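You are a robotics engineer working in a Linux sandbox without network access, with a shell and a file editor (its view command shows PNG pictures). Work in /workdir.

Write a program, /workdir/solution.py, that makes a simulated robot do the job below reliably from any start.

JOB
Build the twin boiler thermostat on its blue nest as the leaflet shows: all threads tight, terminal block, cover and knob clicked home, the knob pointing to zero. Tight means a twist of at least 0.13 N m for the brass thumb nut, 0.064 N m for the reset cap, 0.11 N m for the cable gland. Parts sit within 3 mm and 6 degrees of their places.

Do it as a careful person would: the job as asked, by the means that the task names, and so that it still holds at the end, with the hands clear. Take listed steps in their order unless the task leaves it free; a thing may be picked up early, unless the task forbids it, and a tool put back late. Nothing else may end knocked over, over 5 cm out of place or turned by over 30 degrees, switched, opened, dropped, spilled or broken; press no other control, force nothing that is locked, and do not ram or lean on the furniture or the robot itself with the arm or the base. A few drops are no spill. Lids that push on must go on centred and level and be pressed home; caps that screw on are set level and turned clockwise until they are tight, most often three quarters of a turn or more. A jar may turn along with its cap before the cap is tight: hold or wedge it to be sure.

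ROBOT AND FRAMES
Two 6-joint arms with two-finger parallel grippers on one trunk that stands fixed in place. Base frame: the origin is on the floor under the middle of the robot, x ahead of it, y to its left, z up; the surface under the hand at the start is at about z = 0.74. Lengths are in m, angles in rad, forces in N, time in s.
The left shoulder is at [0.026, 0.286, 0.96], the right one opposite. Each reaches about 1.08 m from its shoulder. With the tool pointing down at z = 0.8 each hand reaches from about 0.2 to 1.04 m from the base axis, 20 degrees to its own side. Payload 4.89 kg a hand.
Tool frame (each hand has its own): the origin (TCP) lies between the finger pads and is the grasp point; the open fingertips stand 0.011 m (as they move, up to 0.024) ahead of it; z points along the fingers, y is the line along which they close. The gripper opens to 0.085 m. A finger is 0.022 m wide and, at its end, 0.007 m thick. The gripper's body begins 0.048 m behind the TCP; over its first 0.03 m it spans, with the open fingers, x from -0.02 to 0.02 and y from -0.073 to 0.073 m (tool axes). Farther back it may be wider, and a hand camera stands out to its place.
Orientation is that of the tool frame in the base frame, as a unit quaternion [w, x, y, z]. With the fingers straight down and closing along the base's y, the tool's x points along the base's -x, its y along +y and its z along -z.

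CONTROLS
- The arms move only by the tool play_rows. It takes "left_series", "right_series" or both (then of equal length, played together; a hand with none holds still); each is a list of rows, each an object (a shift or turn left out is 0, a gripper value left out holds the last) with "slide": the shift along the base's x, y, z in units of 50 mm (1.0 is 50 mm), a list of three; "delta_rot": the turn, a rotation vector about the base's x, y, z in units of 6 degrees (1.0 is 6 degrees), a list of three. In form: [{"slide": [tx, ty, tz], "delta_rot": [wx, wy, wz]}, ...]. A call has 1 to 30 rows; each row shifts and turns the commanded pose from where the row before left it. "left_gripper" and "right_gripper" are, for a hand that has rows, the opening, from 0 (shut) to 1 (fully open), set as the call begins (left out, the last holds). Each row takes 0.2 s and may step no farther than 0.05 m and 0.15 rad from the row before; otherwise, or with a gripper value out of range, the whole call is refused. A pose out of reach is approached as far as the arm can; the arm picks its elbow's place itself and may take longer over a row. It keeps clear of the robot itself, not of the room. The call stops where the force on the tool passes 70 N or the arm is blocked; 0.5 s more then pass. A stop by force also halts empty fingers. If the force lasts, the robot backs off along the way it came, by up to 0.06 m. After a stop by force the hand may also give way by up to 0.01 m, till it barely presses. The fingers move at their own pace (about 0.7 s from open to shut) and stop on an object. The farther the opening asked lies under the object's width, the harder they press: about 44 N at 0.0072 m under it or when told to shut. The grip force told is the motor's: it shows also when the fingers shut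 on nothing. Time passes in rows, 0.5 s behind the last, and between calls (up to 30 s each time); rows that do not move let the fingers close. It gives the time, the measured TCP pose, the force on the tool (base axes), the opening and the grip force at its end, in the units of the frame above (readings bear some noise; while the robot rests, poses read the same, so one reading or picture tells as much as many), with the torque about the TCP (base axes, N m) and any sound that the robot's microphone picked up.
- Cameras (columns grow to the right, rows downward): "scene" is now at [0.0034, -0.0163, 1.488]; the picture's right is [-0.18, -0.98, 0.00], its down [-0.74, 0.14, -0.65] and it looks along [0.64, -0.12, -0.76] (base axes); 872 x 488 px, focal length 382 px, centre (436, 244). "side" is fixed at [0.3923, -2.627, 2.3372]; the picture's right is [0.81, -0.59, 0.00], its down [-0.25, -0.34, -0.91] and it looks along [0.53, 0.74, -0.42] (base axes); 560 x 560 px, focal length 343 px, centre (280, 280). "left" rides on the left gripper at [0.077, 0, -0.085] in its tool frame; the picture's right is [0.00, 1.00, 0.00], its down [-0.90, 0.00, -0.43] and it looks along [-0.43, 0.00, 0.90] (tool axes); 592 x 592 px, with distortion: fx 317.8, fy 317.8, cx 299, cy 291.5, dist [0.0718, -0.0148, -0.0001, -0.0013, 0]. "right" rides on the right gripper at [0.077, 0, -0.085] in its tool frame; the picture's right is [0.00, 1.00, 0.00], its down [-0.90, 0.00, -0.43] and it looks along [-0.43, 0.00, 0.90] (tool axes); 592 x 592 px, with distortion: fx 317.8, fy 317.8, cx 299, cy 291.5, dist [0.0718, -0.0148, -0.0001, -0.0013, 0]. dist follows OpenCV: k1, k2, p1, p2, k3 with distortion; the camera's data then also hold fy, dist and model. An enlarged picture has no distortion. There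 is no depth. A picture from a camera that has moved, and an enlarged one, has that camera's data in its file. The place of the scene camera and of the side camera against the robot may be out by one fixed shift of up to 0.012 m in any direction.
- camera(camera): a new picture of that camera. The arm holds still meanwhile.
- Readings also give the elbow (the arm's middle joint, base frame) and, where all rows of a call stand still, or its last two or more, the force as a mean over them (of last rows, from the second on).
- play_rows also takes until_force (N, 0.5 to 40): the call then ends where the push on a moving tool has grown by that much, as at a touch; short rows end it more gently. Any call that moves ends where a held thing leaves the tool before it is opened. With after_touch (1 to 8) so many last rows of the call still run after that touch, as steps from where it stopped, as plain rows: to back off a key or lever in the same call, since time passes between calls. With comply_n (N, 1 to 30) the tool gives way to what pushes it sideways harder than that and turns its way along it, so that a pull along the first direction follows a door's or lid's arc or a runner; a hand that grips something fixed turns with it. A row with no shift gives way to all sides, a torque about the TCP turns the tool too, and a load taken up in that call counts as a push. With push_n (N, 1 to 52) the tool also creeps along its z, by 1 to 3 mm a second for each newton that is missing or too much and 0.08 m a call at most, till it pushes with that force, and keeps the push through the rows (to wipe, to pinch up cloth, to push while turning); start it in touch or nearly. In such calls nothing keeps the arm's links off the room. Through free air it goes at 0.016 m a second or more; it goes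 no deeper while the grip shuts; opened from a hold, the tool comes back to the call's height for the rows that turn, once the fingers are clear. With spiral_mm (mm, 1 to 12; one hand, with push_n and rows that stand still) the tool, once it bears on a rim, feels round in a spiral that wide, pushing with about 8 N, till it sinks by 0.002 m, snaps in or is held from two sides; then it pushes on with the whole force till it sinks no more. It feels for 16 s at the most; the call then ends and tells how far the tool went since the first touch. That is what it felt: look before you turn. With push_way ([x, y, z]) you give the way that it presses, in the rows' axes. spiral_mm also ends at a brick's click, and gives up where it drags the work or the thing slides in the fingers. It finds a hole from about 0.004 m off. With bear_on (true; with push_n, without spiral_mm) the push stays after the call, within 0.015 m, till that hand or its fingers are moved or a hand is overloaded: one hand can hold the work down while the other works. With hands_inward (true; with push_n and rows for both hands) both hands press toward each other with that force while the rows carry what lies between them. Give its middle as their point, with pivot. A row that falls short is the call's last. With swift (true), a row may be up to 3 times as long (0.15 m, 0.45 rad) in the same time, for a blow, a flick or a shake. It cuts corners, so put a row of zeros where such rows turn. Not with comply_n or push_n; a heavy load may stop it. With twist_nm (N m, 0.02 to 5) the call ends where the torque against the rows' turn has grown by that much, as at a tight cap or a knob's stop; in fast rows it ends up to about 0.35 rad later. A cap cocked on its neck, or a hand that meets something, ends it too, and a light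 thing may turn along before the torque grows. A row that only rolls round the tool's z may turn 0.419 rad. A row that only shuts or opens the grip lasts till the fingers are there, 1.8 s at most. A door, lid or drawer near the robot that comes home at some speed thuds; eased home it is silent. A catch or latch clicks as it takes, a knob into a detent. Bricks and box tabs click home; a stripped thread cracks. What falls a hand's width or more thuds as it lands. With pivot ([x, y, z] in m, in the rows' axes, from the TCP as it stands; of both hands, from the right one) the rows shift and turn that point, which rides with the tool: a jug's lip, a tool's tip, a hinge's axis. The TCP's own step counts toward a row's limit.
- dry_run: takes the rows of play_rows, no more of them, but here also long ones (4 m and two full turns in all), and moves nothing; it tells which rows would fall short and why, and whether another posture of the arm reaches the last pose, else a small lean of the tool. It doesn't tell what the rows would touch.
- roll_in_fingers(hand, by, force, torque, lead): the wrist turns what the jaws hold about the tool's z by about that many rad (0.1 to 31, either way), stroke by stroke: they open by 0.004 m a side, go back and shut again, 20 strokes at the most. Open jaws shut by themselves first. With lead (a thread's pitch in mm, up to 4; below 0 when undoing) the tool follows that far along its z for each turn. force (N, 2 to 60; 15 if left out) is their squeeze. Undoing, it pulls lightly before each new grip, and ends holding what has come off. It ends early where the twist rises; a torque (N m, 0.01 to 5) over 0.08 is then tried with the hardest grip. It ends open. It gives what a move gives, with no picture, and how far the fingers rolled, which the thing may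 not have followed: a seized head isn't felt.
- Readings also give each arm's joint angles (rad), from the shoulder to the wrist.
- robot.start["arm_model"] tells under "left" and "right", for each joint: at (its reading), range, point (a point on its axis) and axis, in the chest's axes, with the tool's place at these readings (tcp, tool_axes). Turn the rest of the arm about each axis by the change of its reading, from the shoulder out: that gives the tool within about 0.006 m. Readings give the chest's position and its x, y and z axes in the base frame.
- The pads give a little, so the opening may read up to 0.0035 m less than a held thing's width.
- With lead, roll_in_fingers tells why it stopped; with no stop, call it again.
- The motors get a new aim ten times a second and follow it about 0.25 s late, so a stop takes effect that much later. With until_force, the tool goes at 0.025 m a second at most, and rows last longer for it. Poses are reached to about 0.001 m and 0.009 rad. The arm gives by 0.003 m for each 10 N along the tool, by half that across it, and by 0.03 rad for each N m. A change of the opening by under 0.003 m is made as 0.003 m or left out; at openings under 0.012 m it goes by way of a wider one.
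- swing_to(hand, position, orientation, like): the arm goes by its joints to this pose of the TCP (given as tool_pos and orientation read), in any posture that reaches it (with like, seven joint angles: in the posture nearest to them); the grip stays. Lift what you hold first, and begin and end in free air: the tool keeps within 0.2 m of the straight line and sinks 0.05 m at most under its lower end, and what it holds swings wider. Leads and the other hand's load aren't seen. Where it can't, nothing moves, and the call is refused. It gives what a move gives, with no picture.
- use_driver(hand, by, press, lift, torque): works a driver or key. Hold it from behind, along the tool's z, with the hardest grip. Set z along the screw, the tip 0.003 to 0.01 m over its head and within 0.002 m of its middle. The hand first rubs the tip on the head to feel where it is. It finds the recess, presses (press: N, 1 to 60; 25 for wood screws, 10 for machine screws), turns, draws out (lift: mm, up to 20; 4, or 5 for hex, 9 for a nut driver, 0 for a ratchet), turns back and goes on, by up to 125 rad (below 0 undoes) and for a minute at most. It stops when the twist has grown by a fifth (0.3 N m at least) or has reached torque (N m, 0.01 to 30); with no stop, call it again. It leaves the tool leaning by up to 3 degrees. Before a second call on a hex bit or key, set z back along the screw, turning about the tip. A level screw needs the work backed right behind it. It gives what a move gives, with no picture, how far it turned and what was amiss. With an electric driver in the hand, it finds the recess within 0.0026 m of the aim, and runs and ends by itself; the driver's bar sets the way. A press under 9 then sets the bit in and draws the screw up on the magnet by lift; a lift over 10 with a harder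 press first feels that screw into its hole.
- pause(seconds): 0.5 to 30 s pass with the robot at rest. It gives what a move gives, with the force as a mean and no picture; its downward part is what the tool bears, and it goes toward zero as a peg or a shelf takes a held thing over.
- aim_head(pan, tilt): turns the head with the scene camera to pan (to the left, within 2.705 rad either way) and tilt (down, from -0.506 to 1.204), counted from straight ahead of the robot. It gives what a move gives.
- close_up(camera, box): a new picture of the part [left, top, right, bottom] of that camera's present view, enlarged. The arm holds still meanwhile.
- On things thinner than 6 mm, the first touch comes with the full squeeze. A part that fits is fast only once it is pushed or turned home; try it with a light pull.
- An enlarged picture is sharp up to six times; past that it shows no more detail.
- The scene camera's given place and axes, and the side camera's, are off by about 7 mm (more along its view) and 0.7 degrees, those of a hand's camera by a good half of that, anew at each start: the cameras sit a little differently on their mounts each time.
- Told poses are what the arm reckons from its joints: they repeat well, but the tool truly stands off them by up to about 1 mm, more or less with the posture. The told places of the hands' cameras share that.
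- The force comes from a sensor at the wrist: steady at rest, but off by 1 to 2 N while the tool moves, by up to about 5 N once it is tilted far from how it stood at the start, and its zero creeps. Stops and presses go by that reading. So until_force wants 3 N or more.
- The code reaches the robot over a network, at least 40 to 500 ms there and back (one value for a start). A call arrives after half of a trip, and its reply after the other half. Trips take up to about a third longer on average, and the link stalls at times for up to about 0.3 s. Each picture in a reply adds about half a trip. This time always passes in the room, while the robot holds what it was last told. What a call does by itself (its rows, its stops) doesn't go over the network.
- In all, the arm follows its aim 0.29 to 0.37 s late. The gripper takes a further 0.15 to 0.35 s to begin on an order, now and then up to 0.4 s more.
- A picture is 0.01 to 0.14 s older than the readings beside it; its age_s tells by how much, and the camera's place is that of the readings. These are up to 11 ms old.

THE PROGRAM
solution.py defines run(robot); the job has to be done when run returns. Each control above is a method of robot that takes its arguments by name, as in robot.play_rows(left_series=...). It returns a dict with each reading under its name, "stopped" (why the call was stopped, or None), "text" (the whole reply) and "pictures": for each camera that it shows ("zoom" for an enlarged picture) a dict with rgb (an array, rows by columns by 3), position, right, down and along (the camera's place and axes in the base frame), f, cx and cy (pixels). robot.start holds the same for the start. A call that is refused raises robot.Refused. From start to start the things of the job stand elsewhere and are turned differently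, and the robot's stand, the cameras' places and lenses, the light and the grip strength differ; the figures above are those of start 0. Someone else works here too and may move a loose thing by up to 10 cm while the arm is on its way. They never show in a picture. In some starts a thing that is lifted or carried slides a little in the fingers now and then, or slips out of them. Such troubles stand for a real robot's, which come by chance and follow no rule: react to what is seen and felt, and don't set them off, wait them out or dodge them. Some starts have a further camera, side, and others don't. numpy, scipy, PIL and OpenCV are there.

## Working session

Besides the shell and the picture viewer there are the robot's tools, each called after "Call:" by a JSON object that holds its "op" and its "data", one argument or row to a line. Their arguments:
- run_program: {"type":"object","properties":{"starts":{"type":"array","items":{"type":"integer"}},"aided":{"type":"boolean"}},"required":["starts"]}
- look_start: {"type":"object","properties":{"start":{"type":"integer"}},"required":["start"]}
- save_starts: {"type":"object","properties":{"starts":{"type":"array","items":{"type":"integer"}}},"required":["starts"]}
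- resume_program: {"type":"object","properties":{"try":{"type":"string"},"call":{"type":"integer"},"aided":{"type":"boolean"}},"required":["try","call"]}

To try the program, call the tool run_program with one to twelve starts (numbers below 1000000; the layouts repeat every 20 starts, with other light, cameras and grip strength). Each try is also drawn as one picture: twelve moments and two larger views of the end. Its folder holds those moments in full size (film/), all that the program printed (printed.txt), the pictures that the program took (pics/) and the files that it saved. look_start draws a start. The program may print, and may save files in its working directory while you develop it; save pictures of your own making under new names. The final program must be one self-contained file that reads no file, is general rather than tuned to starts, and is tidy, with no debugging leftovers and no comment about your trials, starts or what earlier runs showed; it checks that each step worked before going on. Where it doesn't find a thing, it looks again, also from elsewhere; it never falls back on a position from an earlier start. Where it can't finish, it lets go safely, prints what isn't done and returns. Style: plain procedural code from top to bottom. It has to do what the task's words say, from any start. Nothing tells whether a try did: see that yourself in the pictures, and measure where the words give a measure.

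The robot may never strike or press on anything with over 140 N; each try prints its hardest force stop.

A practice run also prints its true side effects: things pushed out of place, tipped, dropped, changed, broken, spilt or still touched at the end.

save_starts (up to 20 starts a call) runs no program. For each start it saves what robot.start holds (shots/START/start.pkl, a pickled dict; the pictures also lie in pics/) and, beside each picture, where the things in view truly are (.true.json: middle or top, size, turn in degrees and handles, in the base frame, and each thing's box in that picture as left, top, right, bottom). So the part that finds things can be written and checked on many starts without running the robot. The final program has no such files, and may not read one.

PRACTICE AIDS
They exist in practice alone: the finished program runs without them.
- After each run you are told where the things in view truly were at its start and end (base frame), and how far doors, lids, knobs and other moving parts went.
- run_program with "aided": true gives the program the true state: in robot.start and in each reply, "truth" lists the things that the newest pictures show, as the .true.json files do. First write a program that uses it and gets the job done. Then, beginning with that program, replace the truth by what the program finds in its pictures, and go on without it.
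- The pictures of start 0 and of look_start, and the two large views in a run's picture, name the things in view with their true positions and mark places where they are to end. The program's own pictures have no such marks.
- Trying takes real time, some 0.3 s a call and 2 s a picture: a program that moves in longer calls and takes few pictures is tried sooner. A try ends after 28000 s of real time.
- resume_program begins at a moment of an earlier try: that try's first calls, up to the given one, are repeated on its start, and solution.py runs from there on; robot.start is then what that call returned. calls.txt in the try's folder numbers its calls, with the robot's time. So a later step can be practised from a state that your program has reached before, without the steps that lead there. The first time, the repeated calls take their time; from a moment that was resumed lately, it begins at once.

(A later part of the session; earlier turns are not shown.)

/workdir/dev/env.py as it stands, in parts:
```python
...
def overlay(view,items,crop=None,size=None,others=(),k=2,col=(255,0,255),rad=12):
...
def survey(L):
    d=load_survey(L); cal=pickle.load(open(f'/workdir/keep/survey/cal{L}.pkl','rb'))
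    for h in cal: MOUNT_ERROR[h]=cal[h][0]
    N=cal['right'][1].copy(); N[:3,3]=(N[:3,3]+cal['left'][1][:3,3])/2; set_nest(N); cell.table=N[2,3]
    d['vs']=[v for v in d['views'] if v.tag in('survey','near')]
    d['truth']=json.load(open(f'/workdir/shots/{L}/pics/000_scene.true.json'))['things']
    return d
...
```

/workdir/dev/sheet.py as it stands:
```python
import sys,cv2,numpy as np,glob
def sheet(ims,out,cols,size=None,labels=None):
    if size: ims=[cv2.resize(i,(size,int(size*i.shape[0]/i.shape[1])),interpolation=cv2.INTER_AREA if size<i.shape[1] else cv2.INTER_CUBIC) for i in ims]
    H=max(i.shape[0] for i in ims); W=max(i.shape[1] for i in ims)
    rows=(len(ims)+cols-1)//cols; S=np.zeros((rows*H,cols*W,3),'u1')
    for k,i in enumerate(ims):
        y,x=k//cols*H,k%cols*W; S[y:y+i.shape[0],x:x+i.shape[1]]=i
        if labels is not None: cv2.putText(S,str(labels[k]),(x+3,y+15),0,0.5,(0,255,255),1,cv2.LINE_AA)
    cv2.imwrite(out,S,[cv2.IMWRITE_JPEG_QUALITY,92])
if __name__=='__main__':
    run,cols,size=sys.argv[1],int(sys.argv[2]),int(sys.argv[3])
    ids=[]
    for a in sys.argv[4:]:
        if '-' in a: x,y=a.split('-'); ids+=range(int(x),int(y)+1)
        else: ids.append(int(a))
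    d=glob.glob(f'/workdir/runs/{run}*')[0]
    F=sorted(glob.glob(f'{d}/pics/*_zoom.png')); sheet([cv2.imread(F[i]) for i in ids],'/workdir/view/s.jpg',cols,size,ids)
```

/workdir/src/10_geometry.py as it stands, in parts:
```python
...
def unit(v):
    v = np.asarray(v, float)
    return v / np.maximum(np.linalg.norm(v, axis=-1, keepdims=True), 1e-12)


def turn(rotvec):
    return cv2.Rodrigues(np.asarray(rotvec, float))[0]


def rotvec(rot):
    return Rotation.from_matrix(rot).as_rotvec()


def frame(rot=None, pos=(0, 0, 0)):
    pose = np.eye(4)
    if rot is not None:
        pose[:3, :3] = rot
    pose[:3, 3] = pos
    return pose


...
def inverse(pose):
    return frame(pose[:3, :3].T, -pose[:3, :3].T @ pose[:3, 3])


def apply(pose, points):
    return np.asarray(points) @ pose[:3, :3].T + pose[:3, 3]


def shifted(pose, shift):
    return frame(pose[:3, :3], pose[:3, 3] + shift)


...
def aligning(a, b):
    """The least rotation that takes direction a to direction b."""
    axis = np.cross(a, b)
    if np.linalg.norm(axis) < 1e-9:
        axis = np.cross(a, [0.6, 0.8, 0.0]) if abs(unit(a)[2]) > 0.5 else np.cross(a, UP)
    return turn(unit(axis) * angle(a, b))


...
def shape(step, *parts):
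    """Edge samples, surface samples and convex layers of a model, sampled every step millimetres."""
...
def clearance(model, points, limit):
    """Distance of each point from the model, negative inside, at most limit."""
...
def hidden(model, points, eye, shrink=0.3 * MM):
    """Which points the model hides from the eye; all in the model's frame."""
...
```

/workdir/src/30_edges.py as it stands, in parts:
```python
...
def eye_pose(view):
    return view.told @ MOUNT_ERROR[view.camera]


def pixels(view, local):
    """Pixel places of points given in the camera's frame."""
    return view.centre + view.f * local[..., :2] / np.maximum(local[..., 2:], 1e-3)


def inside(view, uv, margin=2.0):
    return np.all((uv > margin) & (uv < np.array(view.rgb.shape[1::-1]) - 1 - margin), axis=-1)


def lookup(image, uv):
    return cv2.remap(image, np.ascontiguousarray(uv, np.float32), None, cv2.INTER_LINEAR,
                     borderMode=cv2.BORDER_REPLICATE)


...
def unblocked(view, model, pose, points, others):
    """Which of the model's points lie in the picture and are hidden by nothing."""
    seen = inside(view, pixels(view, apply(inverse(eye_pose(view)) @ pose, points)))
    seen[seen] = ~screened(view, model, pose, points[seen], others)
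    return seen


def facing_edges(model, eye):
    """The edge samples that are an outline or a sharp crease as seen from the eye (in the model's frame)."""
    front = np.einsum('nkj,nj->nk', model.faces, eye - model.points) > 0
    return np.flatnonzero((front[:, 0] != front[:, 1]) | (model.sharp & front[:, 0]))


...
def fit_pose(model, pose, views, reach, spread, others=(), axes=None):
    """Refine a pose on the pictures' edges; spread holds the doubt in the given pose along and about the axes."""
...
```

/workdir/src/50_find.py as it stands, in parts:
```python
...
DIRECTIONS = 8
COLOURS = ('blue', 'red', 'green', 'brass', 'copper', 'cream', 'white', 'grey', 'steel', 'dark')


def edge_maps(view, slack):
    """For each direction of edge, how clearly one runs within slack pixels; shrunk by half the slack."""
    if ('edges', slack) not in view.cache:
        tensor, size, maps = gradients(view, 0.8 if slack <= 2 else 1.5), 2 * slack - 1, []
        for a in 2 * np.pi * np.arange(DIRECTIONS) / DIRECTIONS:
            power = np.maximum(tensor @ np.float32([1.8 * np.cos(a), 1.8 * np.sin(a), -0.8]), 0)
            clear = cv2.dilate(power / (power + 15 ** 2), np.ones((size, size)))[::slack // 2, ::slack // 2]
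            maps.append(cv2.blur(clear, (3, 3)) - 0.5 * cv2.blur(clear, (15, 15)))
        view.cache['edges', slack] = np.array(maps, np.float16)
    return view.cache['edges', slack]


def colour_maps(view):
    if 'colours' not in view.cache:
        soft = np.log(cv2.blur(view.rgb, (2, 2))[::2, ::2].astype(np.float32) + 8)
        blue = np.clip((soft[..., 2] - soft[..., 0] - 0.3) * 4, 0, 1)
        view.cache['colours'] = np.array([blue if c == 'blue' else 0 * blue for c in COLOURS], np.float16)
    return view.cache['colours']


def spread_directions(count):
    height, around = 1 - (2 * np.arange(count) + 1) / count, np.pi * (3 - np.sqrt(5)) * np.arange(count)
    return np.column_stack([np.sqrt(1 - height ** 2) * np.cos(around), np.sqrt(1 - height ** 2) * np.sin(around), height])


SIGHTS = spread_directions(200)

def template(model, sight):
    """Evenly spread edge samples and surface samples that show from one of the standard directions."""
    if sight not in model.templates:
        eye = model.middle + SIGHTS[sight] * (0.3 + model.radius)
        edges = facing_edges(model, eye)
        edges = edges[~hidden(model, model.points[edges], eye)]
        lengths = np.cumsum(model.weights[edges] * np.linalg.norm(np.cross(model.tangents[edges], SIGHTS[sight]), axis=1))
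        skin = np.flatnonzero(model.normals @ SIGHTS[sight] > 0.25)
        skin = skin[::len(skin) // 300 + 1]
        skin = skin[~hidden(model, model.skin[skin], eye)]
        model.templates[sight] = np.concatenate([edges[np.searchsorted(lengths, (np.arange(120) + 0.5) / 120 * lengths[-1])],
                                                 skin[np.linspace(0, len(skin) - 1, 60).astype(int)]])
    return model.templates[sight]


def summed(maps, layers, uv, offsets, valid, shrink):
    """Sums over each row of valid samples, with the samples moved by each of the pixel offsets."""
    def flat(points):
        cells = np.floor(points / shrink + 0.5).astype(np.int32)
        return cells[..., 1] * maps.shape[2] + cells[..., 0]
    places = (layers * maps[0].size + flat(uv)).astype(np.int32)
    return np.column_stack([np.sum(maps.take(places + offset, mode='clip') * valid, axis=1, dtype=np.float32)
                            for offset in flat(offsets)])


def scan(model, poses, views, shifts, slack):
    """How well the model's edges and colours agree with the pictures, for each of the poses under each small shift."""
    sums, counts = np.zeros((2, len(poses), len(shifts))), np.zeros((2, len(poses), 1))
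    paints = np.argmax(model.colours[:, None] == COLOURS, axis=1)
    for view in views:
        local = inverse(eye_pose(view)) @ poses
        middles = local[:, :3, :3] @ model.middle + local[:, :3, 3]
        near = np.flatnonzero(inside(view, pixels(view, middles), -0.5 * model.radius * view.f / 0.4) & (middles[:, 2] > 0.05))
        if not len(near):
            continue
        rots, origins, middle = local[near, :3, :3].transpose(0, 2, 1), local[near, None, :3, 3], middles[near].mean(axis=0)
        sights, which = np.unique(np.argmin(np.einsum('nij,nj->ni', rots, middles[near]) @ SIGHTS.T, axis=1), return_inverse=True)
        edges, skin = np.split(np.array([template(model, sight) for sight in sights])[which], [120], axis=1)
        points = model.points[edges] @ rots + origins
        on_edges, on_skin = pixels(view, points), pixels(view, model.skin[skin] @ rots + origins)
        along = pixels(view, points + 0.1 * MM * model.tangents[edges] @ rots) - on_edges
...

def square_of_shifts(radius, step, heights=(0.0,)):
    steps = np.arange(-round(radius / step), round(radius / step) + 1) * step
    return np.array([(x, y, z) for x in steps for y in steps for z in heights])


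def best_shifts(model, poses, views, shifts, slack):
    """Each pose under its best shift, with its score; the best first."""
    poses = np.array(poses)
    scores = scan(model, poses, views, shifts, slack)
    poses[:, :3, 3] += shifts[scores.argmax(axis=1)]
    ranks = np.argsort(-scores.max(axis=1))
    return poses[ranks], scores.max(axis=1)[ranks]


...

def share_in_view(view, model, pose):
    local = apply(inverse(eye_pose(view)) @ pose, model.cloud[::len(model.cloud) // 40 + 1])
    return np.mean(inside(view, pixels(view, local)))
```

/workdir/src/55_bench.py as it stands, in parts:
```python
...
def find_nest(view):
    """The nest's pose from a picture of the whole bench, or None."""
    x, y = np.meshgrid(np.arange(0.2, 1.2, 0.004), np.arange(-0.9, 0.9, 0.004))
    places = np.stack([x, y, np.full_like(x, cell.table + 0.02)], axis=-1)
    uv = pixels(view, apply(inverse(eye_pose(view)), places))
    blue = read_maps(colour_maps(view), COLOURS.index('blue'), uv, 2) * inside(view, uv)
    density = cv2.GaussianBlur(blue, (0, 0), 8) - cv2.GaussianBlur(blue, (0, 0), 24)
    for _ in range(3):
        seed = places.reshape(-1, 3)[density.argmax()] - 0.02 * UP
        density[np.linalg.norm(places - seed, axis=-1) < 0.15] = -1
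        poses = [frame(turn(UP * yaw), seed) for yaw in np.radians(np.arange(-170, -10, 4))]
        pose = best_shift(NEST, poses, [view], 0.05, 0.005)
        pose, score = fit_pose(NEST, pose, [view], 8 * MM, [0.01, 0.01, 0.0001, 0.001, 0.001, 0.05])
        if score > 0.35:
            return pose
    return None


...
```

```bash
cd /workdir; export OMP_NUM_THREADS=1 OPENBLAS_NUM_THREADS=1
python3 - <<'E'
s=open('/workdir/src/50_find.py').read()
a=s.index('def colour_maps'); b=s.index('def spread_directions')
s=s[:a]+'''def ramp(x, zero, one):
    return np.clip((x - zero) / (one - zero), 0, 1)


def colour_maps(view):
    """For each of COLOURS, how much each pixel looks like it; at half size, judged against the holders' cream."""
    if 'colours' not in view.cache:
        cream = CREAM[view.camera]
        soft = np.log(cv2.blur(view.rgb, (3, 3))[::2, ::2] / cream.astype(np.float32) + 0.037)
        a, b, light = soft[..., 0] - soft[..., 1], soft[..., 2] - soft[..., 1], soft.mean(axis=2)
        blue = ramp(b - a, 0.35, 0.6)
        neutral = ramp(b, -0.02, 0.05) * ramp(a, 0.15, 0.05) * (1 - blue)
        maps = {'blue': blue,
                'red': ramp(a, 0.3, 0.55) * ramp(b + 0.45 * a, -0.08, 0.06),
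                'green': ramp(a + b, -0.6, -0.9) * ramp(a, -0.3, -0.5),
                'brass': ramp(b, -0.22, -0.4) * ramp(a, -0.2, -0.05) * ramp(a + 0.35 * b, 0.12, 0.02),
                'copper': ramp(a, 0.12, 0.28) * ramp(b + 0.45 * a, 0, -0.1) * ramp(a + 0.35 * b, 0, 0.1),
                'cream': ramp(light, -0.8, -0.45) * ramp(np.abs(a) + np.abs(b), 0.24, 0.14),
                'white': ramp(light, -0.7, -0.35) * ramp(np.abs(a) + np.abs(b - 0.06), 0.24, 0.14),
                'grey': neutral * ramp(light, -1.7, -1.2),
                'steel': neutral,
                'dark': ramp(light, -1.0, -1.4) * ramp(b, -0.1, -0.02) * (1 - blue)}
        view.cache['colours'] = np.array([maps[colour] for colour in COLOURS], np.float16)
    return view.cache['colours']


'''+s[b:]
s=s.replace("""'steel', 'dark')
""","""'steel', 'dark')
PALE = ('cream', 'white', 'grey', 'steel', 'dark')
CREAM = {camera: np.array([225.0, 215.0, 187.0]) for camera in MOUNT_ERROR}
""",1)
s+='''

def sampled_skin(view, model, pose, others):
    """Pixel places and colours of some of the model's surface samples that this picture shows."""
    local = inverse(eye_pose(view)) @ pose
    skin = np.flatnonzero(dot(model.normals, unit(inverse(local)[:3, 3] - model.skin)) > 0.3)
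    skin = skin[::len(skin) // 400 + 1]
    skin = skin[unblocked(view, model, pose, model.skin[skin], others)]
    return pixels(view, apply(local, model.skin[skin])), model.colours[skin]


def colour_score(model, pose, views, others):
    """How far the pictures show the model's colours where they should be; small patches count for more than their size."""
    sums, counts = np.zeros(len(COLOURS)), np.zeros(len(COLOURS))
    for view in views:
        uv, colours = sampled_skin(view, model, pose, others)
        layers, (columns, rows) = np.argmax(colours[:, None] == COLOURS, axis=1), np.round(uv / 2).astype(int).T
        np.add.at(sums, layers, colour_maps(view)[layers, rows, columns])
        np.add.at(counts, layers, 1)
    return np.sum(sums / np.sqrt(counts + 1e-9)) / (np.sqrt(counts).sum() + 1)


def outlines(view, things, colours):
    """Masks, at half size, of all these things and of their parts that have one of these colours."""
    covered, taken = np.zeros((2, *colour_maps(view).shape[1:]), np.uint8)
    for model, pose in things:
        local = inverse(eye_pose(view)) @ pose
        if inside(view, pixels(view, apply(local, model.middle)), -view.f * model.radius / max(local[2, 3], 0.05) * 2):
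            for corners, paint in zip(model.slabs, model.paints):
                hull = cv2.convexHull(np.round(pixels(view, apply(local, corners)) / 2).astype(np.int32))
                for mask in (covered, taken)[:1 + (paint in colours)]:
                    cv2.fillConvexPoly(mask, hull, 1)
    grow = 2 * int(view.f / 900 + 1) + 1
    return cv2.dilate(covered, np.ones((grow, grow))), cv2.dilate(taken, np.ones((grow, grow)))


def colour_spots(views, colour, size, heights, low, high, known):
    """Places over a part of the bench where the pictures agree on this colour and no known thing accounts for it."""
    pitch = max(3 * MM, size / 4)
    columns, rows = ((high - low) / pitch).astype(int) + 1
    votes = np.zeros((len(heights), rows, columns, 2), np.float32)
    for view in views:
        covered, taken = outlines(view, known, PALE if colour in PALE else [colour])
        shown = cv2.dilate(colour_maps(view)[COLOURS.index(colour)] * (1 - taken.astype(np.float32)), np.ones((3, 3)))
        layers = np.dstack([shown, np.maximum(1 - 0.8 * covered, shown)]).astype(np.float32)
        lens = np.array([[view.f, 0, view.centre[0]], [0, view.f, view.centre[1]], [0, 0, 2]])
        for vote, height in zip(votes, heights):
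            plane = (inverse(eye_pose(view)) @ cell.nest @ frame(pos=(*low, height)))[:3, [0, 1, 3]] * [pitch, pitch, 1]
            vote += cv2.warpPerspective(layers, lens @ plane, (columns, rows), flags=cv2.INTER_LINEAR | cv2.WARP_INVERSE_MAP)
    agreed = votes[..., 0] / (votes[..., 1] + 0.1 + 0.05 * min(len(views), 10))
    agreed = np.array([cv2.GaussianBlur(level, (0, 0), size / pitch / 3) for level in agreed])
    levels, j, i = np.nonzero(agreed > max(0.25, 0.55 * agreed.max()))
    places, strength = np.column_stack([low[0] + i * pitch, low[1] + j * pitch, heights[levels]]), agreed[levels, j, i]
    spots = []
    while len(places) and len(spots) < 40:
        spots.append(places[strength.argmax()])
        keep = np.linalg.norm(places - spots[-1], axis=1) > max(7 * MM, size * 0.6)
        places, strength = places[keep], strength[keep]
    return apply(cell.nest, np.reshape(spots, (-1, 3)))


def orientations(kind, anyhow):
    """Ways in which a part of this kind is likely to lie; with anyhow, all ways."""
    step = np.clip(9 * MM / kind.model.radius, 0.12, 0.35) * (1.5 if anyhow else 1)
    tilts = np.arange(0, np.pi, step)
    ups = np.column_stack([np.sin(tilts), 0 * tilts, np.cos(tilts)]) if kind.round else spread_directions(int(12 / step ** 2))
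    nearest = np.arccos(np.clip((ups @ kind.rests.T).max(axis=1), -1, 1))
    ups = [*kind.rests, *ups[(nearest > step / 2) & (anyhow | (nearest < kind.lean))]]
    return np.array([turn(UP * yaw) @ aligning(up, UP) for up in ups
                     for yaw in ([0] if kind.round and abs(up[2]) > 0.999 else np.arange(0, 2 * np.pi, step))])


def apart(kind, a, b):
    """The farthest that a corner of the part's box lies from itself between two poses; a round part's roll aside."""
    corners = np.array([kind.model.low, kind.model.high, kind.model.middle + [0, 0, kind.model.radius / 2]])
    corners = corners * [0, 0, 1] if kind.round else corners
    return np.linalg.norm(apply(a, corners) - apply(b, corners), axis=1).max()


def overlap(model, pose, things):
    """How deep the model reaches into the bench or any of these things."""
    points = apply(pose, model.cloud[::len(model.cloud) // 300 + 1])
    depths = [-clearance(other, apply(inverse(place), points), MM).min() for other, place in things]
    return max([cell.table - points[:, 2].min(), *depths])


def candidates(kind, views, low, high, known, anyhow):
    """Poses in which a part of this kind may lie on a part of the bench, the likeliest first."""
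    model, (colour, mark, size) = kind.model, kind.mark
    rots = orientations(kind, anyhow)
    drops = -np.min(rots[:, 2] @ (model.corners - mark).T, axis=1)
    rise, step = 0.085 if anyhow else 0.016, np.clip(size / 5, 2.5 * MM, 5 * MM)
    if colour:
        heights = np.arange(max(drops.min() - size / 4, 2 * MM), drops.max() + rise, max(4 * MM, size / 2))
        spots = colour_spots(views, colour, size, heights, low, high, known)
        shifts = square_of_shifts(max(size / 3, step), step, (-step, 0, step))
    else:
        x, y = np.meshgrid(np.arange(low[0], high[0], 9 * MM), np.arange(low[1], high[1], 9 * MM))
        spots = apply(cell.nest, np.column_stack([x.ravel(), y.ravel(), 0 * x.ravel() + drops[0]]))
        rots, drops, shifts = rots[:1], drops[:1], square_of_shifts(3 * MM, 3 * MM, (0, 3 * MM))
    air = spots[:, None, 2] - cell.table - drops
    i, j = np.nonzero((air > -6 * MM - size / 2) & (air < rise))
    poses = np.tile(np.eye(4), (len(i), 1, 1))
    poses[:, :3, :3], poses[:, :3, 3] = rots[j], spots[i] - rots[j] @ mark - np.minimum(air[i, j, None], 0) * UP
    if len(poses) * len(shifts) > 300000:
        poses = best_shifts(model, poses, views, np.zeros((1, 3)), 2.5 * step)[0][:300000 // len(shifts)]
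    return best_shifts(model, poses, views, shifts, step)[0] if len(poses) else []


def views_of(model, pose, views, count=7):
    """The pictures that show most of a thing."""
    shares = np.array([share_in_view(view, model, pose) for view in views])
    return [views[i] for i in np.argsort(-shares, kind='stable')[:count] if shares[i] > 0.25]


def search(kind, count, views, low, high, known, anyhow=False):
    """Up to count poses of parts of this kind on a part of the bench, with their scores."""
    model, tried, fits = kind.model, [], []
    for pose in candidates(kind, views, low, high, known, anyhow)[:2000]:
        if all(apart(kind, pose, other) > 0.6 * model.radius for other in tried):
            tried.append(pose)
            near = views_of(model, pose, views)
            pose, edges = fit_pose(model, pose, near, np.clip(model.radius / 6, 3 * MM, 8 * MM), [0.005] * 3 + [0.15] * 3, known)
            fits.append((edges, colour_score(model, pose, near, known), pose))
            if len(tried) >= 3 * count + 3:
                break
    found = []
    for edges, colours, pose in sorted(fits, key=lambda fit: -fit[0] - 0.5 * fit[1]):
        print('     ', kind.name, round(edges, 2), round(colours, 2), round(overlap(model, pose, known + [(model, p) for p, _ in found]) * 1000, 1)) if DEBUG else 0
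        others = known + [(model, other) for other, _ in found]
        if len(found) < count and edges + 0.5 * colours > kind.least and overlap(model, pose, others) < 3 * MM \\
                and all(np.linalg.norm(apply(pose, model.middle) - apply(other, model.middle)) > 8 * MM for other, _ in found):
            found.append((pose, (edges, colours)))
    return found
'''
open('/workdir/src/50_find.py','w').write(s)

s=open('/workdir/src/55_bench.py').read()
s=s.replace("blue = read_maps(colour_maps(view), COLOURS.index('blue'), uv, 2) * inside(view, uv)","blue = lookup(colour_maps(view)[COLOURS.index('blue')].astype(np.float32), uv / 2) * inside(view, uv)")
s+='''

def balance(hand, views):
    """Note how the holders' cream looks to this camera."""
    samples = []
    for view in views:
        for model, pose in cell.fixtures.values():
            uv, colours = sampled_skin(view, model, pose, [])
            columns, rows = np.round(uv[colours == 'cream']).astype(int).T
            samples.append(view.rgb[rows, columns].astype(float))
        view.cache.pop('colours', None)
    samples = np.concatenate(samples)
    clear = samples[(samples.max(axis=1) < 250) & (samples.min(axis=1) > 90)]
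    if len(clear) > 50:
        CREAM[hand] = np.median(clear / clear[:, 1:2], axis=0) * np.median(samples[:, 1])


def find_leaflet(views):
    """The pose of the leaflet's stand."""
    poses = [cell.nest @ at(x, y, 0, yaw) for x in range(-200, 201, 10) for y in range(150, 331, 10)
             for yaw in np.radians(np.arange(-20, 21, 2.5))]
    pose = best_shifts(LEAFLET, poses, views, np.zeros((1, 3)), 8 * MM)[0][0]
    return fit_pose(LEAFLET, pose, views, 12 * MM, [0.02, 0.02, 0.0001, 0.001, 0.001, 0.05])
'''
open('/workdir/src/55_bench.py','w').write(s)
open('/workdir/src/25_kinds.py','w').write('''

DEBUG = False


def kind_of(name, model, mark, rests=((0, 0, 1),), lean=0.0, round=False, least=0.5):
    colour, point, size = mark
    return SimpleNamespace(name=name, model=model, mark=(colour, np.array(point) * MM, size * MM), rests=unit(rests), lean=lean,
                           round=round, least=least)


def tilted(degrees):
    return np.sin(np.radians(degrees)), 0, np.cos(np.radians(degrees))


KINDS = {kind.name: kind for kind in (
    kind_of('cover', COVER, ('grey', (0, 0, 36), 45), [(0, 1, 0), (0, -1, 0), (0, 0, 1)], 0.2),
    kind_of('chassis', CHASSIS, ('brass', (48, 0, 60), 5), lean=0.3),
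    kind_of('bridge', BRIDGE, ('red', (24, 0, 19), 6), lean=0.6),
    kind_of('deck', DECK, ('cream', (0, 0, 7), 25), lean=0.4),
    kind_of('sensor', SENSOR, ('copper', (0, 0, 22), 5), [tilted(77)], 1.5, True),
    kind_of('blade', BLADE, ('copper', (0, 0, 3), 14)),
    kind_of('terminal', TERMINAL, ('blue', (0, 0, 8), 14)),
    kind_of('cap', CAP, ('red', (0, 0, 8), 16), round=True),
    kind_of('pin', PIN, ('red', (0, 0, 16), 9), round=True),
    kind_of('spring', SPRING, ('green', (0, 0, 7), 8), round=True),
    kind_of('nut', NUT, ('brass', (0, 0, 5), 14), round=True),
    kind_of('knob', KNOB, ('dark', (0, 0, 10), 22)),
    kind_of('gland', GLAND, ('white', (0, 0, 17), 18), [tilted(118)], 1.0, True),
    kind_of('bezel', BEZEL, (None, (0, 0, 4), 10), round=True))}
COUNTS = {'deck': 2, 'sensor': 2, 'blade': 2, 'pin': 2, 'spring': 2, 'nut': 2}
''')
E
cat > dev/detect.py <<'E'
exec(open('/workdir/dev/env.py').read())
DEBUG=bool(os.environ.get('D'))
NAMES={'block':'terminal'}
for L in map(int,sys.argv[1:]):
    t0=time.time(); d=survey(L); vs=d['vs']
    for h in SIDE: balance(h,[v for v in vs if v.camera==h])
    lf,s=find_leaflet(d['views'][:1]); q=inverse(cell.nest)@lf; lf2,s2=fit_pose(LEAFLET,lf,vs,12*MM,[0.02, 0.02, 0.0001, 0.001, 0.001, 0.05]); q2=inverse(cell.nest)@lf2
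    print(L,'leaflet',q[:2,3]*1000,np.degrees(rotvec(q[:3,:3])[2]).round(1),round(s,2),q2[:2,3]*1000,np.degrees(rotvec(q2[:3,:3])[2]).round(1),round(s2,2),round(time.time()-t0))
    known=list(cell.fixtures.values())+[(LEAFLET,lf2)]; found=[]; msg=[]
    for name,kind in KINDS.items():
        t1=time.time(); n=COUNTS.get(name,1)
        R=search(kind,n,vs,np.array([-.62,-.21]),np.array([.62,.4]),known)
        T=[t for t in d['truth'] if NAMES.get(t['name'].split()[-1],t['name'].split()[-1])==name and 'centre' in t]
        for p,(e,c) in R:
            err=min([np.linalg.norm(apply(p,kind.model.middle)-t['centre'])*1000 for t in T],default=-1)
            known.append((kind.model,p)); found.append((name,p)); msg.append(f'{name} {e:.2f}/{c:.2f}'+(f' ERR{err:.0f}' if err>4 else ''))
        if len(R)<n: msg.append(f'MISSING {name}')
        if time.time()-t1>4: msg.append(f'({time.time()-t1:.0f}s)')
    print(L,round(time.time()-t0),'s:','; '.join(msg),flush=True)
    pickle.dump((lf2,found),open(f'/workdir/keep/survey/found{L}.pkl','wb'))
    ims=[]
    for name,p in found:
        m=KINDS[name].model; V=views_of(m,p,vs); V=sorted(V,key=lambda v:-len(sampled_skin(v,m,p,known)[0])/len(m.skin)-share_in_view(v,m,p))[:1]
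        ims+=[overlay(v,[(m,p)],1.15,190,rad=8) for v in V]
    sheet(ims,f'/workdir/view/found{L}.jpg',10)
E
D=1 python3 dev/detect.py 0
```

```text
0 leaflet [ 18.881 243.696] 9.2 0.56 [ 34.837 243.746] 9.5 0.48 6
      cover 0.48 0.9 0.8
      cover 0.44 0.9 0.8
      cover 0.33 0.91 2.1
      cover 0.32 0.91 1.7
      cover 0.24 0.9 11.4
      cover 0.18 0.91 10.0
      chassis 0.46 0.88 0.0
      chassis 0.37 0.82 1.1
      chassis 0.1 0.64 2.8
      chassis 0.1 0.6 1.6
      chassis 0.08 0.62 3.0
      chassis 0.09 0.59 4.5
      bridge 0.43 0.76 -0.0
      bridge 0.18 0.85 47.2
      bridge 0.22 0.7 65.3
      bridge 0.17 0.74 42.7
      bridge 0.18 0.65 62.0
      bridge 0.12 0.61 24.4
      deck 0.71 0.63 0.5
      deck 0.48 0.62 0.5
      deck 0.51 0.48 1.0
      deck 0.35 0.48 1.2
      deck 0.35 0.48 1.2
      deck 0.21 0.5 4.5
      deck 0.16 0.5 4.7
      deck 0.13 0.55 5.0
      deck 0.15 0.49 4.9
      sensor 0.38 0.44 0.4
      sensor 0.36 0.46 0.1
      sensor 0.18 0.23 2.6
      sensor 0.14 0.25 2.5
      sensor 0.12 0.27 1.9
      sensor 0.12 0.25 5.7
      sensor 0.07 0.29 2.0
      sensor 0.14 0.13 6.2
      sensor 0.08 0.17 1.1
      blade 0.55 0.82 0.2
      blade 0.55 0.81 0.2
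      blade 0.45 0.79 0.3
      blade 0.45 0.78 0.3
      blade 0.34 0.62 -0.4
      blade 0.34 0.61 -0.3
      blade 0.3 0.5 1.2
      blade 0.27 0.49 0.8
      blade 0.26 0.48 1.1
      terminal 0.66 0.68 0.5
      terminal 0.66 0.66 0.5
      terminal 0.37 0.6 5.6
      terminal 0.33 0.63 3.0
      terminal 0.23 0.58 6.5
      terminal 0.23 0.59 5.4
      cap 0.72 0.94 0.3
      cap 0.38 0.85 3.2
      cap 0.18 0.74 6.5
      cap 0.18 0.28 -1.0
      cap 0.26 0.09 9.8
      cap 0.13 0.35 -1.0
      pin 0.71 0.91 0.4
      pin 0.7 0.91 0.3
      pin 0.68 0.9 0.3
      pin 0.35 0.82 3.8
      pin 0.32 0.3 3.4
      pin 0.21 0.17 -1.0
      pin 0.15 0.22 -1.0
      pin 0.0 0.0 13.5
      pin 0.0 0.0 20.5
      spring 0.43 0.86 0.3
      spring 0.42 0.87 0.2
      spring 0.42 0.85 1.4
      spring 0.4 0.87 0.6
      spring 0.35 0.84 1.0
      spring 0.19 0.76 1.6
      spring 0.17 0.77 3.3
      nut 0.46 0.81 1.1
      nut 0.2 0.71 4.0
      nut 0.21 0.65 2.4
      nut 0.17 0.15 1.1
      knob 0.53 0.38 1.2
      knob 0.42 0.32 1.0
      knob 0.39 0.24 1.4
      knob 0.38 0.23 1.0
      knob 0.25 0.26 8.6
      knob 0.15 0.28 6.8
      gland 0.51 0.97 1.3
      gland 0.25 0.88 4.3
      gland 0.21 0.89 5.1
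      gland 0.21 0.86 4.9
      gland 0.16 0.88 4.4
      gland 0.14 0.86 4.4
      bezel 0.63 0.64 0.9
      bezel 0.21 0.91 2.0
      bezel 0.23 0.88 2.0
      bezel 0.09 0.95 2.0
      bezel 0.1 0.92 1.9
      bezel 0.08 0.95 2.0
0 228 s: cover 0.48/0.90; (77s); chassis 0.46/0.88; (12s); bridge 0.43/0.76; (61s); deck 0.71/0.63; deck 0.48/0.62; (25s); sensor 0.38/0.44; sensor 0.36/0.46; (13s); blade 0.55/0.82; blade 0.45/0.79; (6s); terminal 0.66/0.68; cap 0.72/0.94; pin 0.71/0.91; pin 0.70/0.91; spring 0.43/0.86; spring 0.42/0.87; nut 0.46/0.81; nut 0.21/0.65 ERR9; knob 0.53/0.38; gland 0.51/0.97; (9s); bezel 0.63/0.64; (7s)
```

```bash
cd /workdir; export OMP_NUM_THREADS=1 OPENBLAS_NUM_THREADS=1
python3 -m cProfile -s tottime dev/detect.py 0 2>&1 | head -30
```

```text
0 leaflet [ 18.881 243.696] 9.2 0.56 [ 34.837 243.746] 9.5 0.48 8
0 199 s: cover 0.48/0.90; (72s); chassis 0.46/0.88; (14s); bridge 0.43/0.76; (51s); deck 0.71/0.63; deck 0.48/0.62; (17s); sensor 0.38/0.44; sensor 0.36/0.46; (10s); blade 0.55/0.82; blade 0.45/0.79; (5s); terminal 0.66/0.68; cap 0.72/0.94; pin 0.71/0.91; pin 0.70/0.91; spring 0.43/0.86; spring 0.42/0.87; nut 0.46/0.81; nut 0.21/0.65 ERR9; knob 0.53/0.38; gland 0.51/0.97; (6s); bezel 0.63/0.64; (7s)
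         4676517 function calls (4661924 primitive calls) in 202.814 seconds

   Ordered by: internal time

   ncalls  tottime  percall  cumtime  percall filename:lineno(function)
       18   49.050    2.725  160.424    8.912 50_find.py:82(scan)
      644   45.593    0.071   73.361    0.114 50_find.py:72(summed)
   210849   22.999    0.000   22.999    0.000 {method 'reduce' of 'numpy.ufunc' objects}
    67801   20.460    0.000   20.460    0.000 30_edges.py:14(pixels)
    28924    7.915    0.000    7.915    0.000 {method 'take' of 'numpy.ndarray' objects}
    12287    6.864    0.001   11.337    0.001 10_geometry.py:199(hidden)
     1288    6.297    0.005    6.897    0.005 50_find.py:74(flat)
     2240    6.264    0.003    6.264    0.003 {warpPerspective}
    13716    2.882    0.000    7.990    0.001 30_edges.py:19(inside)
    16505    2.420    0.000    2.420    0.000 {built-in method numpy._core._multiarray_umath.c_einsum}
    45210    2.306    0.000    2.306    0.000 {Rodrigues}
     2337    2.260    0.001   16.710    0.007 30_edges.py:71(match_edges)
      322    1.522    0.005    5.142    0.016 50_find.py:11(edge_maps)
    64153    1.406    0.000    1.406    0.000 {method 'astype' of 'numpy.ndarray' objects}
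     3234    1.385    0.000    9.680    0.003 30_edges.py:39(screened)
     1884    1.314    0.001    1.314    0.001 {dilate}
   101506    1.245    0.000    1.273    0.000 10_geometry.py:44(apply)
     2318    0.926    0.000    5.725    0.002 30_edges.py:28(gradients)
       13    0.879    0.068   10.072    0.775 50_find.py:166(colour_spots)
      373    0.711    0.002    4.541    0.012 30_edges.py:111(solve)
      192    0.710    0.004    0.928    0.005 30_edges.py:33(<genexpr>)
      428    0.661    0.002    0.670    0.002 _shape_base_impl.py:676(dstack)
     2219    0.555    0.000    0.555    0.000 {remap}
```

View /workdir/view/found0.jpg

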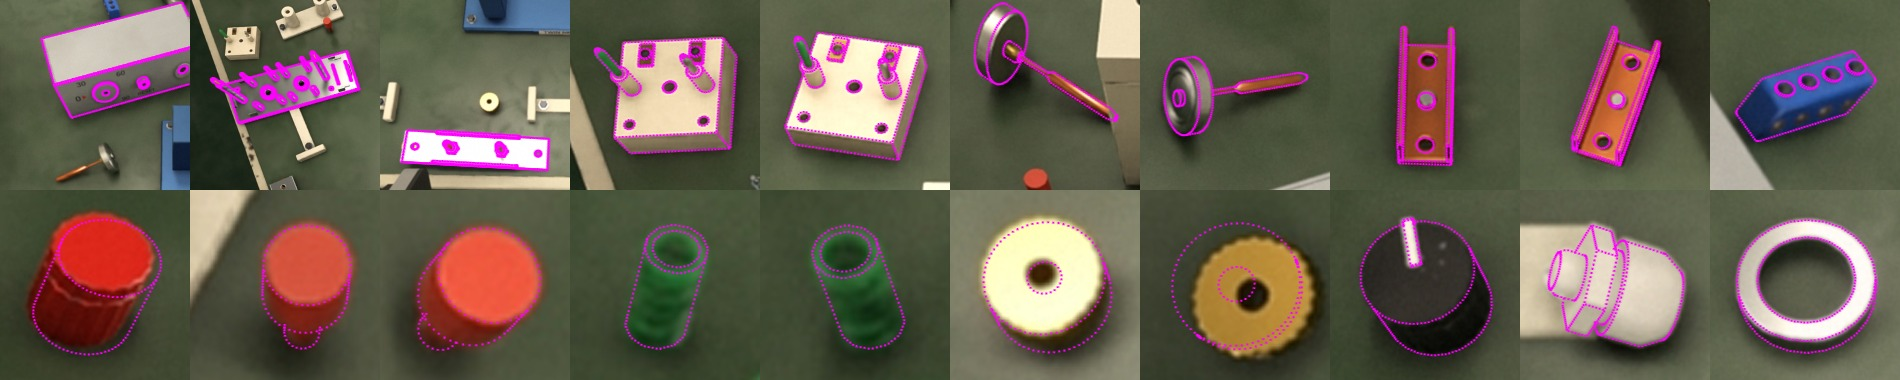

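```bash
cd /workdir; export OMP_NUM_THREADS=1 OPENBLAS_NUM_THREADS=1
python3 - <<'E'
s=open('/workdir/src/50_find.py').read()
s=s.replace("view.cache['edges', slack] = np.array(maps, np.float16)","view.cache['edges', slack] = np.array(100 * np.array(maps), np.int8)")
s=s.replace("view.cache['colours'] = np.array([maps[colour] for colour in COLOURS], np.float16)","view.cache['colours'] = np.array([100 * maps[colour] for colour in COLOURS], np.int8)")
s=s.replace("how clearly one runs within slack pixels; shrunk","how clearly (in per cent) one runs within slack pixels; shrunk")
s=s.replace("how much each pixel looks like it; at half size, judged against the holders' cream","how much (in per cent) each pixel looks like it; at half size")
a=s.index('def template'); b=s.index('def square_of_shifts')
s=s[:a]+'''def template(model, sight):
    """What shows from one of the standard directions: edge samples with tangents, then surface samples with colours."""
    if sight not in model.templates:
        eye = model.middle + SIGHTS[sight] * (0.3 + model.radius)
        edges = facing_edges(model, eye)
        edges = edges[~hidden(model, model.points[edges], eye)]
        lengths = np.cumsum(model.weights[edges] * np.linalg.norm(np.cross(model.tangents[edges], SIGHTS[sight]), axis=1))
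        edges = edges[np.searchsorted(lengths, (np.arange(120) + 0.5) / 120 * lengths[-1])]
        skin = np.flatnonzero(model.normals @ SIGHTS[sight] > 0.25)
        skin = skin[::len(skin) // 300 + 1]
        skin = skin[~hidden(model, model.skin[skin], eye)]
        skin = skin[np.linspace(0, len(skin) - 1, 60).astype(int)]
        paints = np.argmax(model.colours[skin, None] == COLOURS, axis=1)
        model.templates[sight] = np.block([[model.points[edges].T, model.skin[skin].T],
                                           [model.tangents[edges].T, np.tile(paints, (3, 1))]]).astype(np.float32)
    return model.templates[sight]


def summed(maps, layers, u, v, offsets):
    """Means over each row of samples with the samples moved by each offset, and the share of them that lies in the maps."""
    rows, columns = maps.shape[1:]
    valid = (u > 1) & (u < columns - 2) & (v > 1) & (v < rows - 2)
    places = np.where(valid, (layers * rows + (v + 0.5).astype(int)) * columns + (u + 0.5).astype(int), -maps.size)
    maps.flat[0] = 0
    sums = [maps.take(places + offset, mode='clip').sum(axis=1, dtype=np.int32) for offset in np.round(offsets).astype(int) @ [1, columns]]
    return np.column_stack(sums) / (100 * u.shape[1]), valid.mean(axis=1, keepdims=True)


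def scan(model, poses, views, shifts, slack, stride):
    """How well the model's edges and colours agree with the pictures, for each of the poses under each small shift."""
    sums, counts, n = np.zeros((2, len(poses), len(shifts))), np.zeros((2, len(poses), 1)), 120 // stride
    for view in views:
        local = (inverse(eye_pose(view)) @ poses).astype(np.float32)
        middles = local[:, :3, :3] @ model.middle + local[:, :3, 3]
        near = np.flatnonzero(inside(view, pixels(view, middles), -0.5 * model.radius * view.f / 0.4) & (middles[:, 2] > 0.05))
        if not len(near):
            continue
        rots, middle = local[near, :3, :3], middles[near].mean(axis=0)
        sights, which = np.unique(np.argmin((middles[near, None] @ rots)[:, 0] @ SIGHTS.T, axis=1), return_inverse=True)
        samples = np.array([template(model, sight)[:, ::stride] for sight in sights])[which]
        points, tangents = rots @ samples[:, :3] + local[near, :3, 3:], rots @ samples[:, 3:, :n]
        x, y = points[:, 0] / points[:, 2], points[:, 1] / points[:, 2]
        across = np.arctan2(x[:, :n] * tangents[:, 2] - tangents[:, 0], tangents[:, 1] - y[:, :n] * tangents[:, 2])
        u, v = x * float(view.f) + float(view.centre[0]), y * float(view.f) + float(view.centre[1])
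        offsets = pixels(view, middle + shifts @ eye_pose(view)[:3, :3]) - pixels(view, middle)
        shrink = 2 ** int(np.clip(np.round(np.log2(slack * view.f / middle[2])), 1, 5) - 1)
        bins = np.round(across / np.pi * DIRECTIONS).astype(int) % DIRECTIONS
        results = (summed(edge_maps(view, 2 * shrink), bins, u[:, :n] / shrink, v[:, :n] / shrink, offsets / shrink),
                   summed(colour_maps(view), samples[:, 3, n:].astype(int), u[:, n:] / 2, v[:, n:] / 2, offsets / 2))
        for i, (means, shares) in enumerate(results):
            sums[i, near] += means
            counts[i, near] += shares
    return np.sum(sums / (counts + 0.3) * [[[1.0]], [[0.6]]], axis=0)


'''+s[b:]
a=s.index('def best_shifts'); b=s.index('def share_in_view')
s=s[:a]+'''def ranked(model, poses, views, slack, shifts=np.zeros((1, 3)), stride=1):
    """Each pose under its best shift, those that agree best with the pictures first."""
    poses = np.array(poses)
    scores = scan(model, poses, views, shifts, slack, stride)
    poses[:, :3, 3] += shifts[scores.argmax(axis=1)]
    return poses[np.argsort(-scores.max(axis=1))]


def best_shift(model, poses, views, radius, step):
    return ranked(model, poses, views, 0.7 * step, square_of_shifts(radius, step))[0]


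'''+s[b:]
s=s.replace("np.add.at(sums, layers, colour_maps(view)[layers, rows, columns])","np.add.at(sums, layers, colour_maps(view)[layers, rows, columns] / 100)")
s=s.replace("colour_maps(view)[COLOURS.index(colour)] * (1 - taken.astype(np.float32))","colour_maps(view)[COLOURS.index(colour)] * (1 - taken) / np.float32(100)")
s=s.replace("while len(places) and len(spots) < 40:","while len(places) and len(spots) < np.clip(0.2 / size, 5, 25):")
a=s.index('def orientations'); b=s.index('def apart')
s=s[:a]+'''def orientations(kind, anyhow):
    """Ways in which a part of this kind is likely to lie; with anyhow, all ways."""
    model, tilts = kind.model, np.radians(np.arange(0, 181, 3))
    gap = np.clip(model.radius / 7, 3.5 * MM, 12 * MM) * (1.5 if anyhow else 1)
    ups = np.column_stack([np.sin(tilts), 0 * tilts, np.cos(tilts)]) if kind.round else spread_directions(2000)
    leans = np.arccos(np.clip((ups @ kind.rests.T).max(axis=1), -1, 1))
    ups = np.concatenate([kind.rests, ups[np.argsort(leans)][:np.sum(anyhow | (leans < kind.lean))]])
    rots, chosen = np.array([aligning(up, UP) for up in ups]), []
    while len(rots):
        chosen.append(rots[0])
        moves = (rots - rots[0]) @ (model.corners - model.middle)[::len(model.corners) // 60 + 1].T
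        rots = rots[np.linalg.norm(moves, axis=1).max(axis=1) > gap]
    spins = np.array([turn(UP * yaw) for yaw in np.linspace(0, 2 * np.pi, round(2 * np.pi * model.radius / gap), endpoint=False)])
    return np.concatenate([spins[:1 if kind.round and abs(rot[2, 2]) > 0.999 else None] @ rot for rot in chosen])


'''+s[b:]
s=s.replace("""    if len(poses) * len(shifts) > 300000:
        poses = best_shifts(model, poses, views, np.zeros((1, 3)), 2.5 * step)[0][:300000 // len(shifts)]
    return best_shifts(model, poses, views, shifts, step)[0] if len(poses) else []""","""    if len(poses) * len(shifts) > 25000:
        poses = ranked(model, poses, views, 2.2 * step, stride=3)[:25000 // len(shifts)]
    return ranked(model, poses, views, step, shifts) if len(poses) else []""")
s=s.replace("overlap(model, pose, others) < 3 * MM \\\n                and all(np.linalg.norm(apply(pose, model.middle) - apply(other, model.middle)) > 8 * MM for other, _ in found):","overlap(model, pose, others) < 2.5 * MM \\\n                and all(np.linalg.norm(apply(pose, model.middle) - apply(other, model.middle)) > 8 * MM for other, _ in found):")
open('/workdir/src/50_find.py','w').write(s)
s=open('/workdir/src/55_bench.py').read()
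s=s.replace("astype(np.float32), uv / 2)","/ np.float32(100), uv / 2)").replace("')]./ np","')] / np")
s=s.replace("best_shifts(LEAFLET, poses, views, np.zeros((1, 3)), 8 * MM)[0][0]","ranked(LEAFLET, poses, views, 8 * MM, stride=2)[0]")
open('/workdir/src/55_bench.py','w').write(s)
s=open('/workdir/dev/env.py').read()
s=s.replace("    d['truth']=json","    for v in d['views']:\n        if v.camera in SIDE: v.told=shifted(v.told,N[:3,3]-cal[v.camera][1][:3,3]); v.blockers=[(m,shifted(p,N[:3,3]-cal[v.camera][1][:3,3])) for m,p in v.blockers]\n    d['truth']=json")
open('/workdir/dev/env.py','w').write(s)
E
grep -n "COLOURS.index('blue')" src/55_bench.py
(python3 dev/detect.py 0 1 2 3 4 5 > /tmp/o1 2>&1 &  python3 dev/detect.py 6 7 8 9 12 16 > /tmp/o2 2>&1; wait); cat /tmp/o1 /tmp/o2
```

```text
11:    blue = lookup(colour_maps(view)[COLOURS.index('blue')] / np.float32(100), uv / 2) * inside(view, uv)
0 leaflet [ 18.878 243.622] 9.2 0.56 [ 35.151 244.213] 9.5 0.48 6
0 55 s: cover 0.51/0.90; (8s); chassis 0.49/0.90; (10s); bridge 0.49/0.78; (7s); deck 0.71/0.63; deck 0.65/0.64; sensor 0.45/0.51; MISSING sensor; (5s); blade 0.55/0.82; blade 0.49/0.77; terminal 0.66/0.68; cap 0.81/0.96; pin 0.71/0.91; pin 0.69/0.91; spring 0.42/0.89; spring 0.43/0.87; nut 0.56/0.82; MISSING nut; knob 0.53/0.38; gland 0.51/0.97; bezel 0.63/0.63
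1 leaflet [ 67.703 179.849] -0.7 0.56 [ 66.265 183.348] -1.2 0.11 5
1 44 s: MISSING cover; (7s); chassis 0.47/0.90; (7s); bridge 0.52/0.80; deck 0.63/0.67; MISSING deck; sensor 0.45/0.59; MISSING sensor; (5s); blade 0.57/0.72; blade 0.52/0.80; terminal 0.67/0.68; cap 0.62/0.95; pin 0.70/0.89 ERR126; pin 0.64/0.87; spring 0.61/0.93; spring 0.53/0.84; nut 0.60/0.82; nut 0.50/0.78; knob 0.55/0.48; gland 0.57/0.94; bezel 0.68/0.73
2 leaflet [  5.05  243.912] 6.0 0.66 [  5.303 232.618] 5.3 0.42 5
2 48 s: cover 0.60/0.88; (4s); chassis 0.47/0.90; (9s); bridge 0.53/0.87; (6s); deck 0.63/0.64; deck 0.63/0.62; (4s); sensor 0.43/0.55; sensor 0.44/0.49; (4s); blade 0.50/0.83 ERR129; blade 0.55/0.68; terminal 0.74/0.71; cap 0.81/0.96; pin 0.77/0.89; pin 0.75/0.88; spring 0.59/0.90; spring 0.51/0.90; nut 0.63/0.96; nut 0.67/0.69; knob 0.64/0.37; gland 0.71/0.88; bezel 0.75/0.59
3 leaflet [-65.591 278.786] -4.3 0.79 [-64.232 263.502] -3.5 0.38 4
3 45 s: cover 0.52/0.91; (4s); chassis 0.49/0.85; (9s); MISSING bridge; (5s); deck 0.64/0.61; deck 0.64/0.58; (4s); sensor 0.45/0.47; MISSING sensor; (5s); blade 0.59/0.83; blade 0.54/0.82; terminal 0.75/0.65; cap 0.75/0.72; pin 0.73/0.90; pin 0.74/0.81; spring 0.54/0.87; spring 0.52/0.86; nut 0.67/0.95; nut 0.64/0.96; knob 0.65/0.35; gland 0.67/0.92; bezel 0.10/0.90 ERR482
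4 leaflet [ 11.584 221.263] 10.9 0.45 [ 16.604 228.327] 13.8 0.05 5
4 47 s: cover 0.55/0.95; chassis 0.54/0.91; (8s); bridge 0.54/0.89; (7s); deck 0.78/0.70; deck 0.74/0.66; sensor 0.50/0.57; sensor 0.46/0.52; (6s); blade 0.60/0.83; blade 0.58/0.77; terminal 0.77/0.68; cap 0.82/0.96; pin 0.80/0.92; pin 0.79/0.92; spring 0.60/0.84; spring 0.57/0.84; nut 0.66/0.83; nut 0.61/0.77; knob 0.67/0.46; gland 0.65/0.91; bezel 0.74/0.00 ERR662
5 leaflet [ 90.054 226.651] 21.1 0.28 [ 84.346 246.674] 18.3 0.16 5
5 44 s: cover 0.55/0.86; (5s); chassis 0.52/0.89; (9s); bridge 0.54/0.77; (5s); deck 0.71/0.61; deck 0.69/0.61; sensor 0.50/0.50; MISSING sensor; (4s); blade 0.50/0.82; blade 0.47/0.82; terminal 0.77/0.67; cap 0.81/0.96; pin 0.82/0.94; pin 0.68/0.93; spring 0.61/0.90; spring 0.54/0.89; nut 0.66/0.93; nut 0.62/0.88; knob 0.60/0.50; gland 0.28/0.94; bezel 0.65/0.51
6 leaflet [-27.256 247.619] -8.2 0.81 [-30.042 239.42 ] -7.9 0.38 8
6 53 s: cover 0.48/0.91; (8s); chassis 0.46/0.90; (9s); bridge 0.51/0.85; (7s); deck 0.62/0.63; deck 0.60/0.62; sensor 0.44/0.56; sensor 0.45/0.53; (5s); blade 0.49/0.82; blade 0.48/0.77; terminal 0.66/0.67; cap 0.84/0.96; pin 0.69/0.88; pin 0.66/0.86; spring 0.50/0.90; spring 0.47/0.83; nut 0.62/0.94; nut 0.61/0.64; knob 0.61/0.47; gland 0.64/0.94; bezel 0.15/0.95 ERR720
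7 leaflet [-90.591 220.974] -4.8 0.53 [-95.374 243.011] -4.8 0.62 4
7 41 s: cover 0.48/0.95; chassis 0.49/0.88; (8s); bridge 0.49/0.81; (6s); deck 0.68/0.72; MISSING deck; sensor 0.46/0.75; sensor 0.55/0.55; (5s); blade 0.55/0.86; blade 0.50/0.84; terminal 0.74/0.68; cap 0.84/0.95; pin 0.74/0.94; pin 0.70/0.91; spring 0.56/0.86; spring 0.50/0.94; nut 0.62/0.95; nut 0.60/0.89; knob 0.54/0.47; gland 0.63/0.92; bezel 0.47/0.55
8 leaflet [ 48.146 225.096] -12.5 0.41 [ 49.573 242.385] -14.4 0.13 4
8 51 s: cover 0.52/0.94; (6s); chassis 0.53/0.89; (9s); bridge 0.59/0.87; (8s); deck 0.74/0.69; deck 0.68/0.63; (4s); sensor 0.48/0.57; sensor 0.21/0.69 ERR134; (6s); blade 0.57/0.76; blade 0.40/0.60 ERR10; terminal 0.76/0.70; cap 0.83/0.95; pin 0.79/0.90; pin 0.79/0.89; spring 0.60/0.89; spring 0.55/0.85; nut 0.67/0.94; nut 0.67/0.69; knob 0.69/0.58; gland 0.69/0.91; bezel 0.74/0.60
9 leaflet [  6.51  245.437] 0.6 0.75 [ 10.185 247.191] 0.9 0.45 5
9 46 s: cover 0.48/0.92; (6s); chassis 0.52/0.88; (8s); bridge 0.54/0.82; (6s); deck 0.65/0.66; deck 0.63/0.68; (4s); sensor 0.50/0.77; sensor 0.44/0.56; (5s); blade 0.58/0.84; blade 0.56/0.73; terminal 0.68/0.69; cap 0.75/0.96; pin 0.72/0.90; pin 0.66/0.78; spring 0.49/0.88; spring 0.50/0.85; nut 0.64/0.95; nut 0.59/0.75; knob 0.57/0.50; gland 0.67/0.90; bezel 0.72/0.00 ERR422
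12 leaflet [ -0.66  253.537] 5.9 0.62 [  5.92  252.269] 5.5 0.46 3
12 35 s: cover 0.53/0.91; chassis 0.37/0.89; (6s); bridge 0.56/0.81; (5s); deck 0.65/0.62; deck 0.59/0.67; (4s); sensor 0.44/0.59; MISSING sensor; blade 0.52/0.79; blade 0.50/0.77; terminal 0.68/0.65; cap 0.78/0.96; pin 0.67/0.91; pin 0.63/0.89; spring 0.51/0.89; spring 0.46/0.83; nut 0.60/0.94; nut 0.52/0.93; knob 0.53/0.50; gland 0.59/0.94; bezel 0.89/0.71 ERR730
16 leaflet [ 35.662 256.073] 4.4 0.71 [ 40.282 246.594] 5.5 0.61 4
16 42 s: cover 0.51/0.91; (4s); chassis 0.50/0.88; (8s); bridge 0.58/0.88; (6s); deck 0.71/0.64; deck 0.70/0.62; sensor 0.55/0.55; sensor 0.52/0.56; (4s); blade 0.56/0.83; blade 0.49/0.80; terminal 0.64/0.68; cap 0.83/0.96; pin 0.78/0.91; pin 0.71/0.89; spring 0.59/0.93; spring 0.48/0.88; nut 0.64/0.95; nut 0.64/0.91; knob 0.62/0.56; gland 0.66/0.92; bezel 0.18/0.94 ERR710
```

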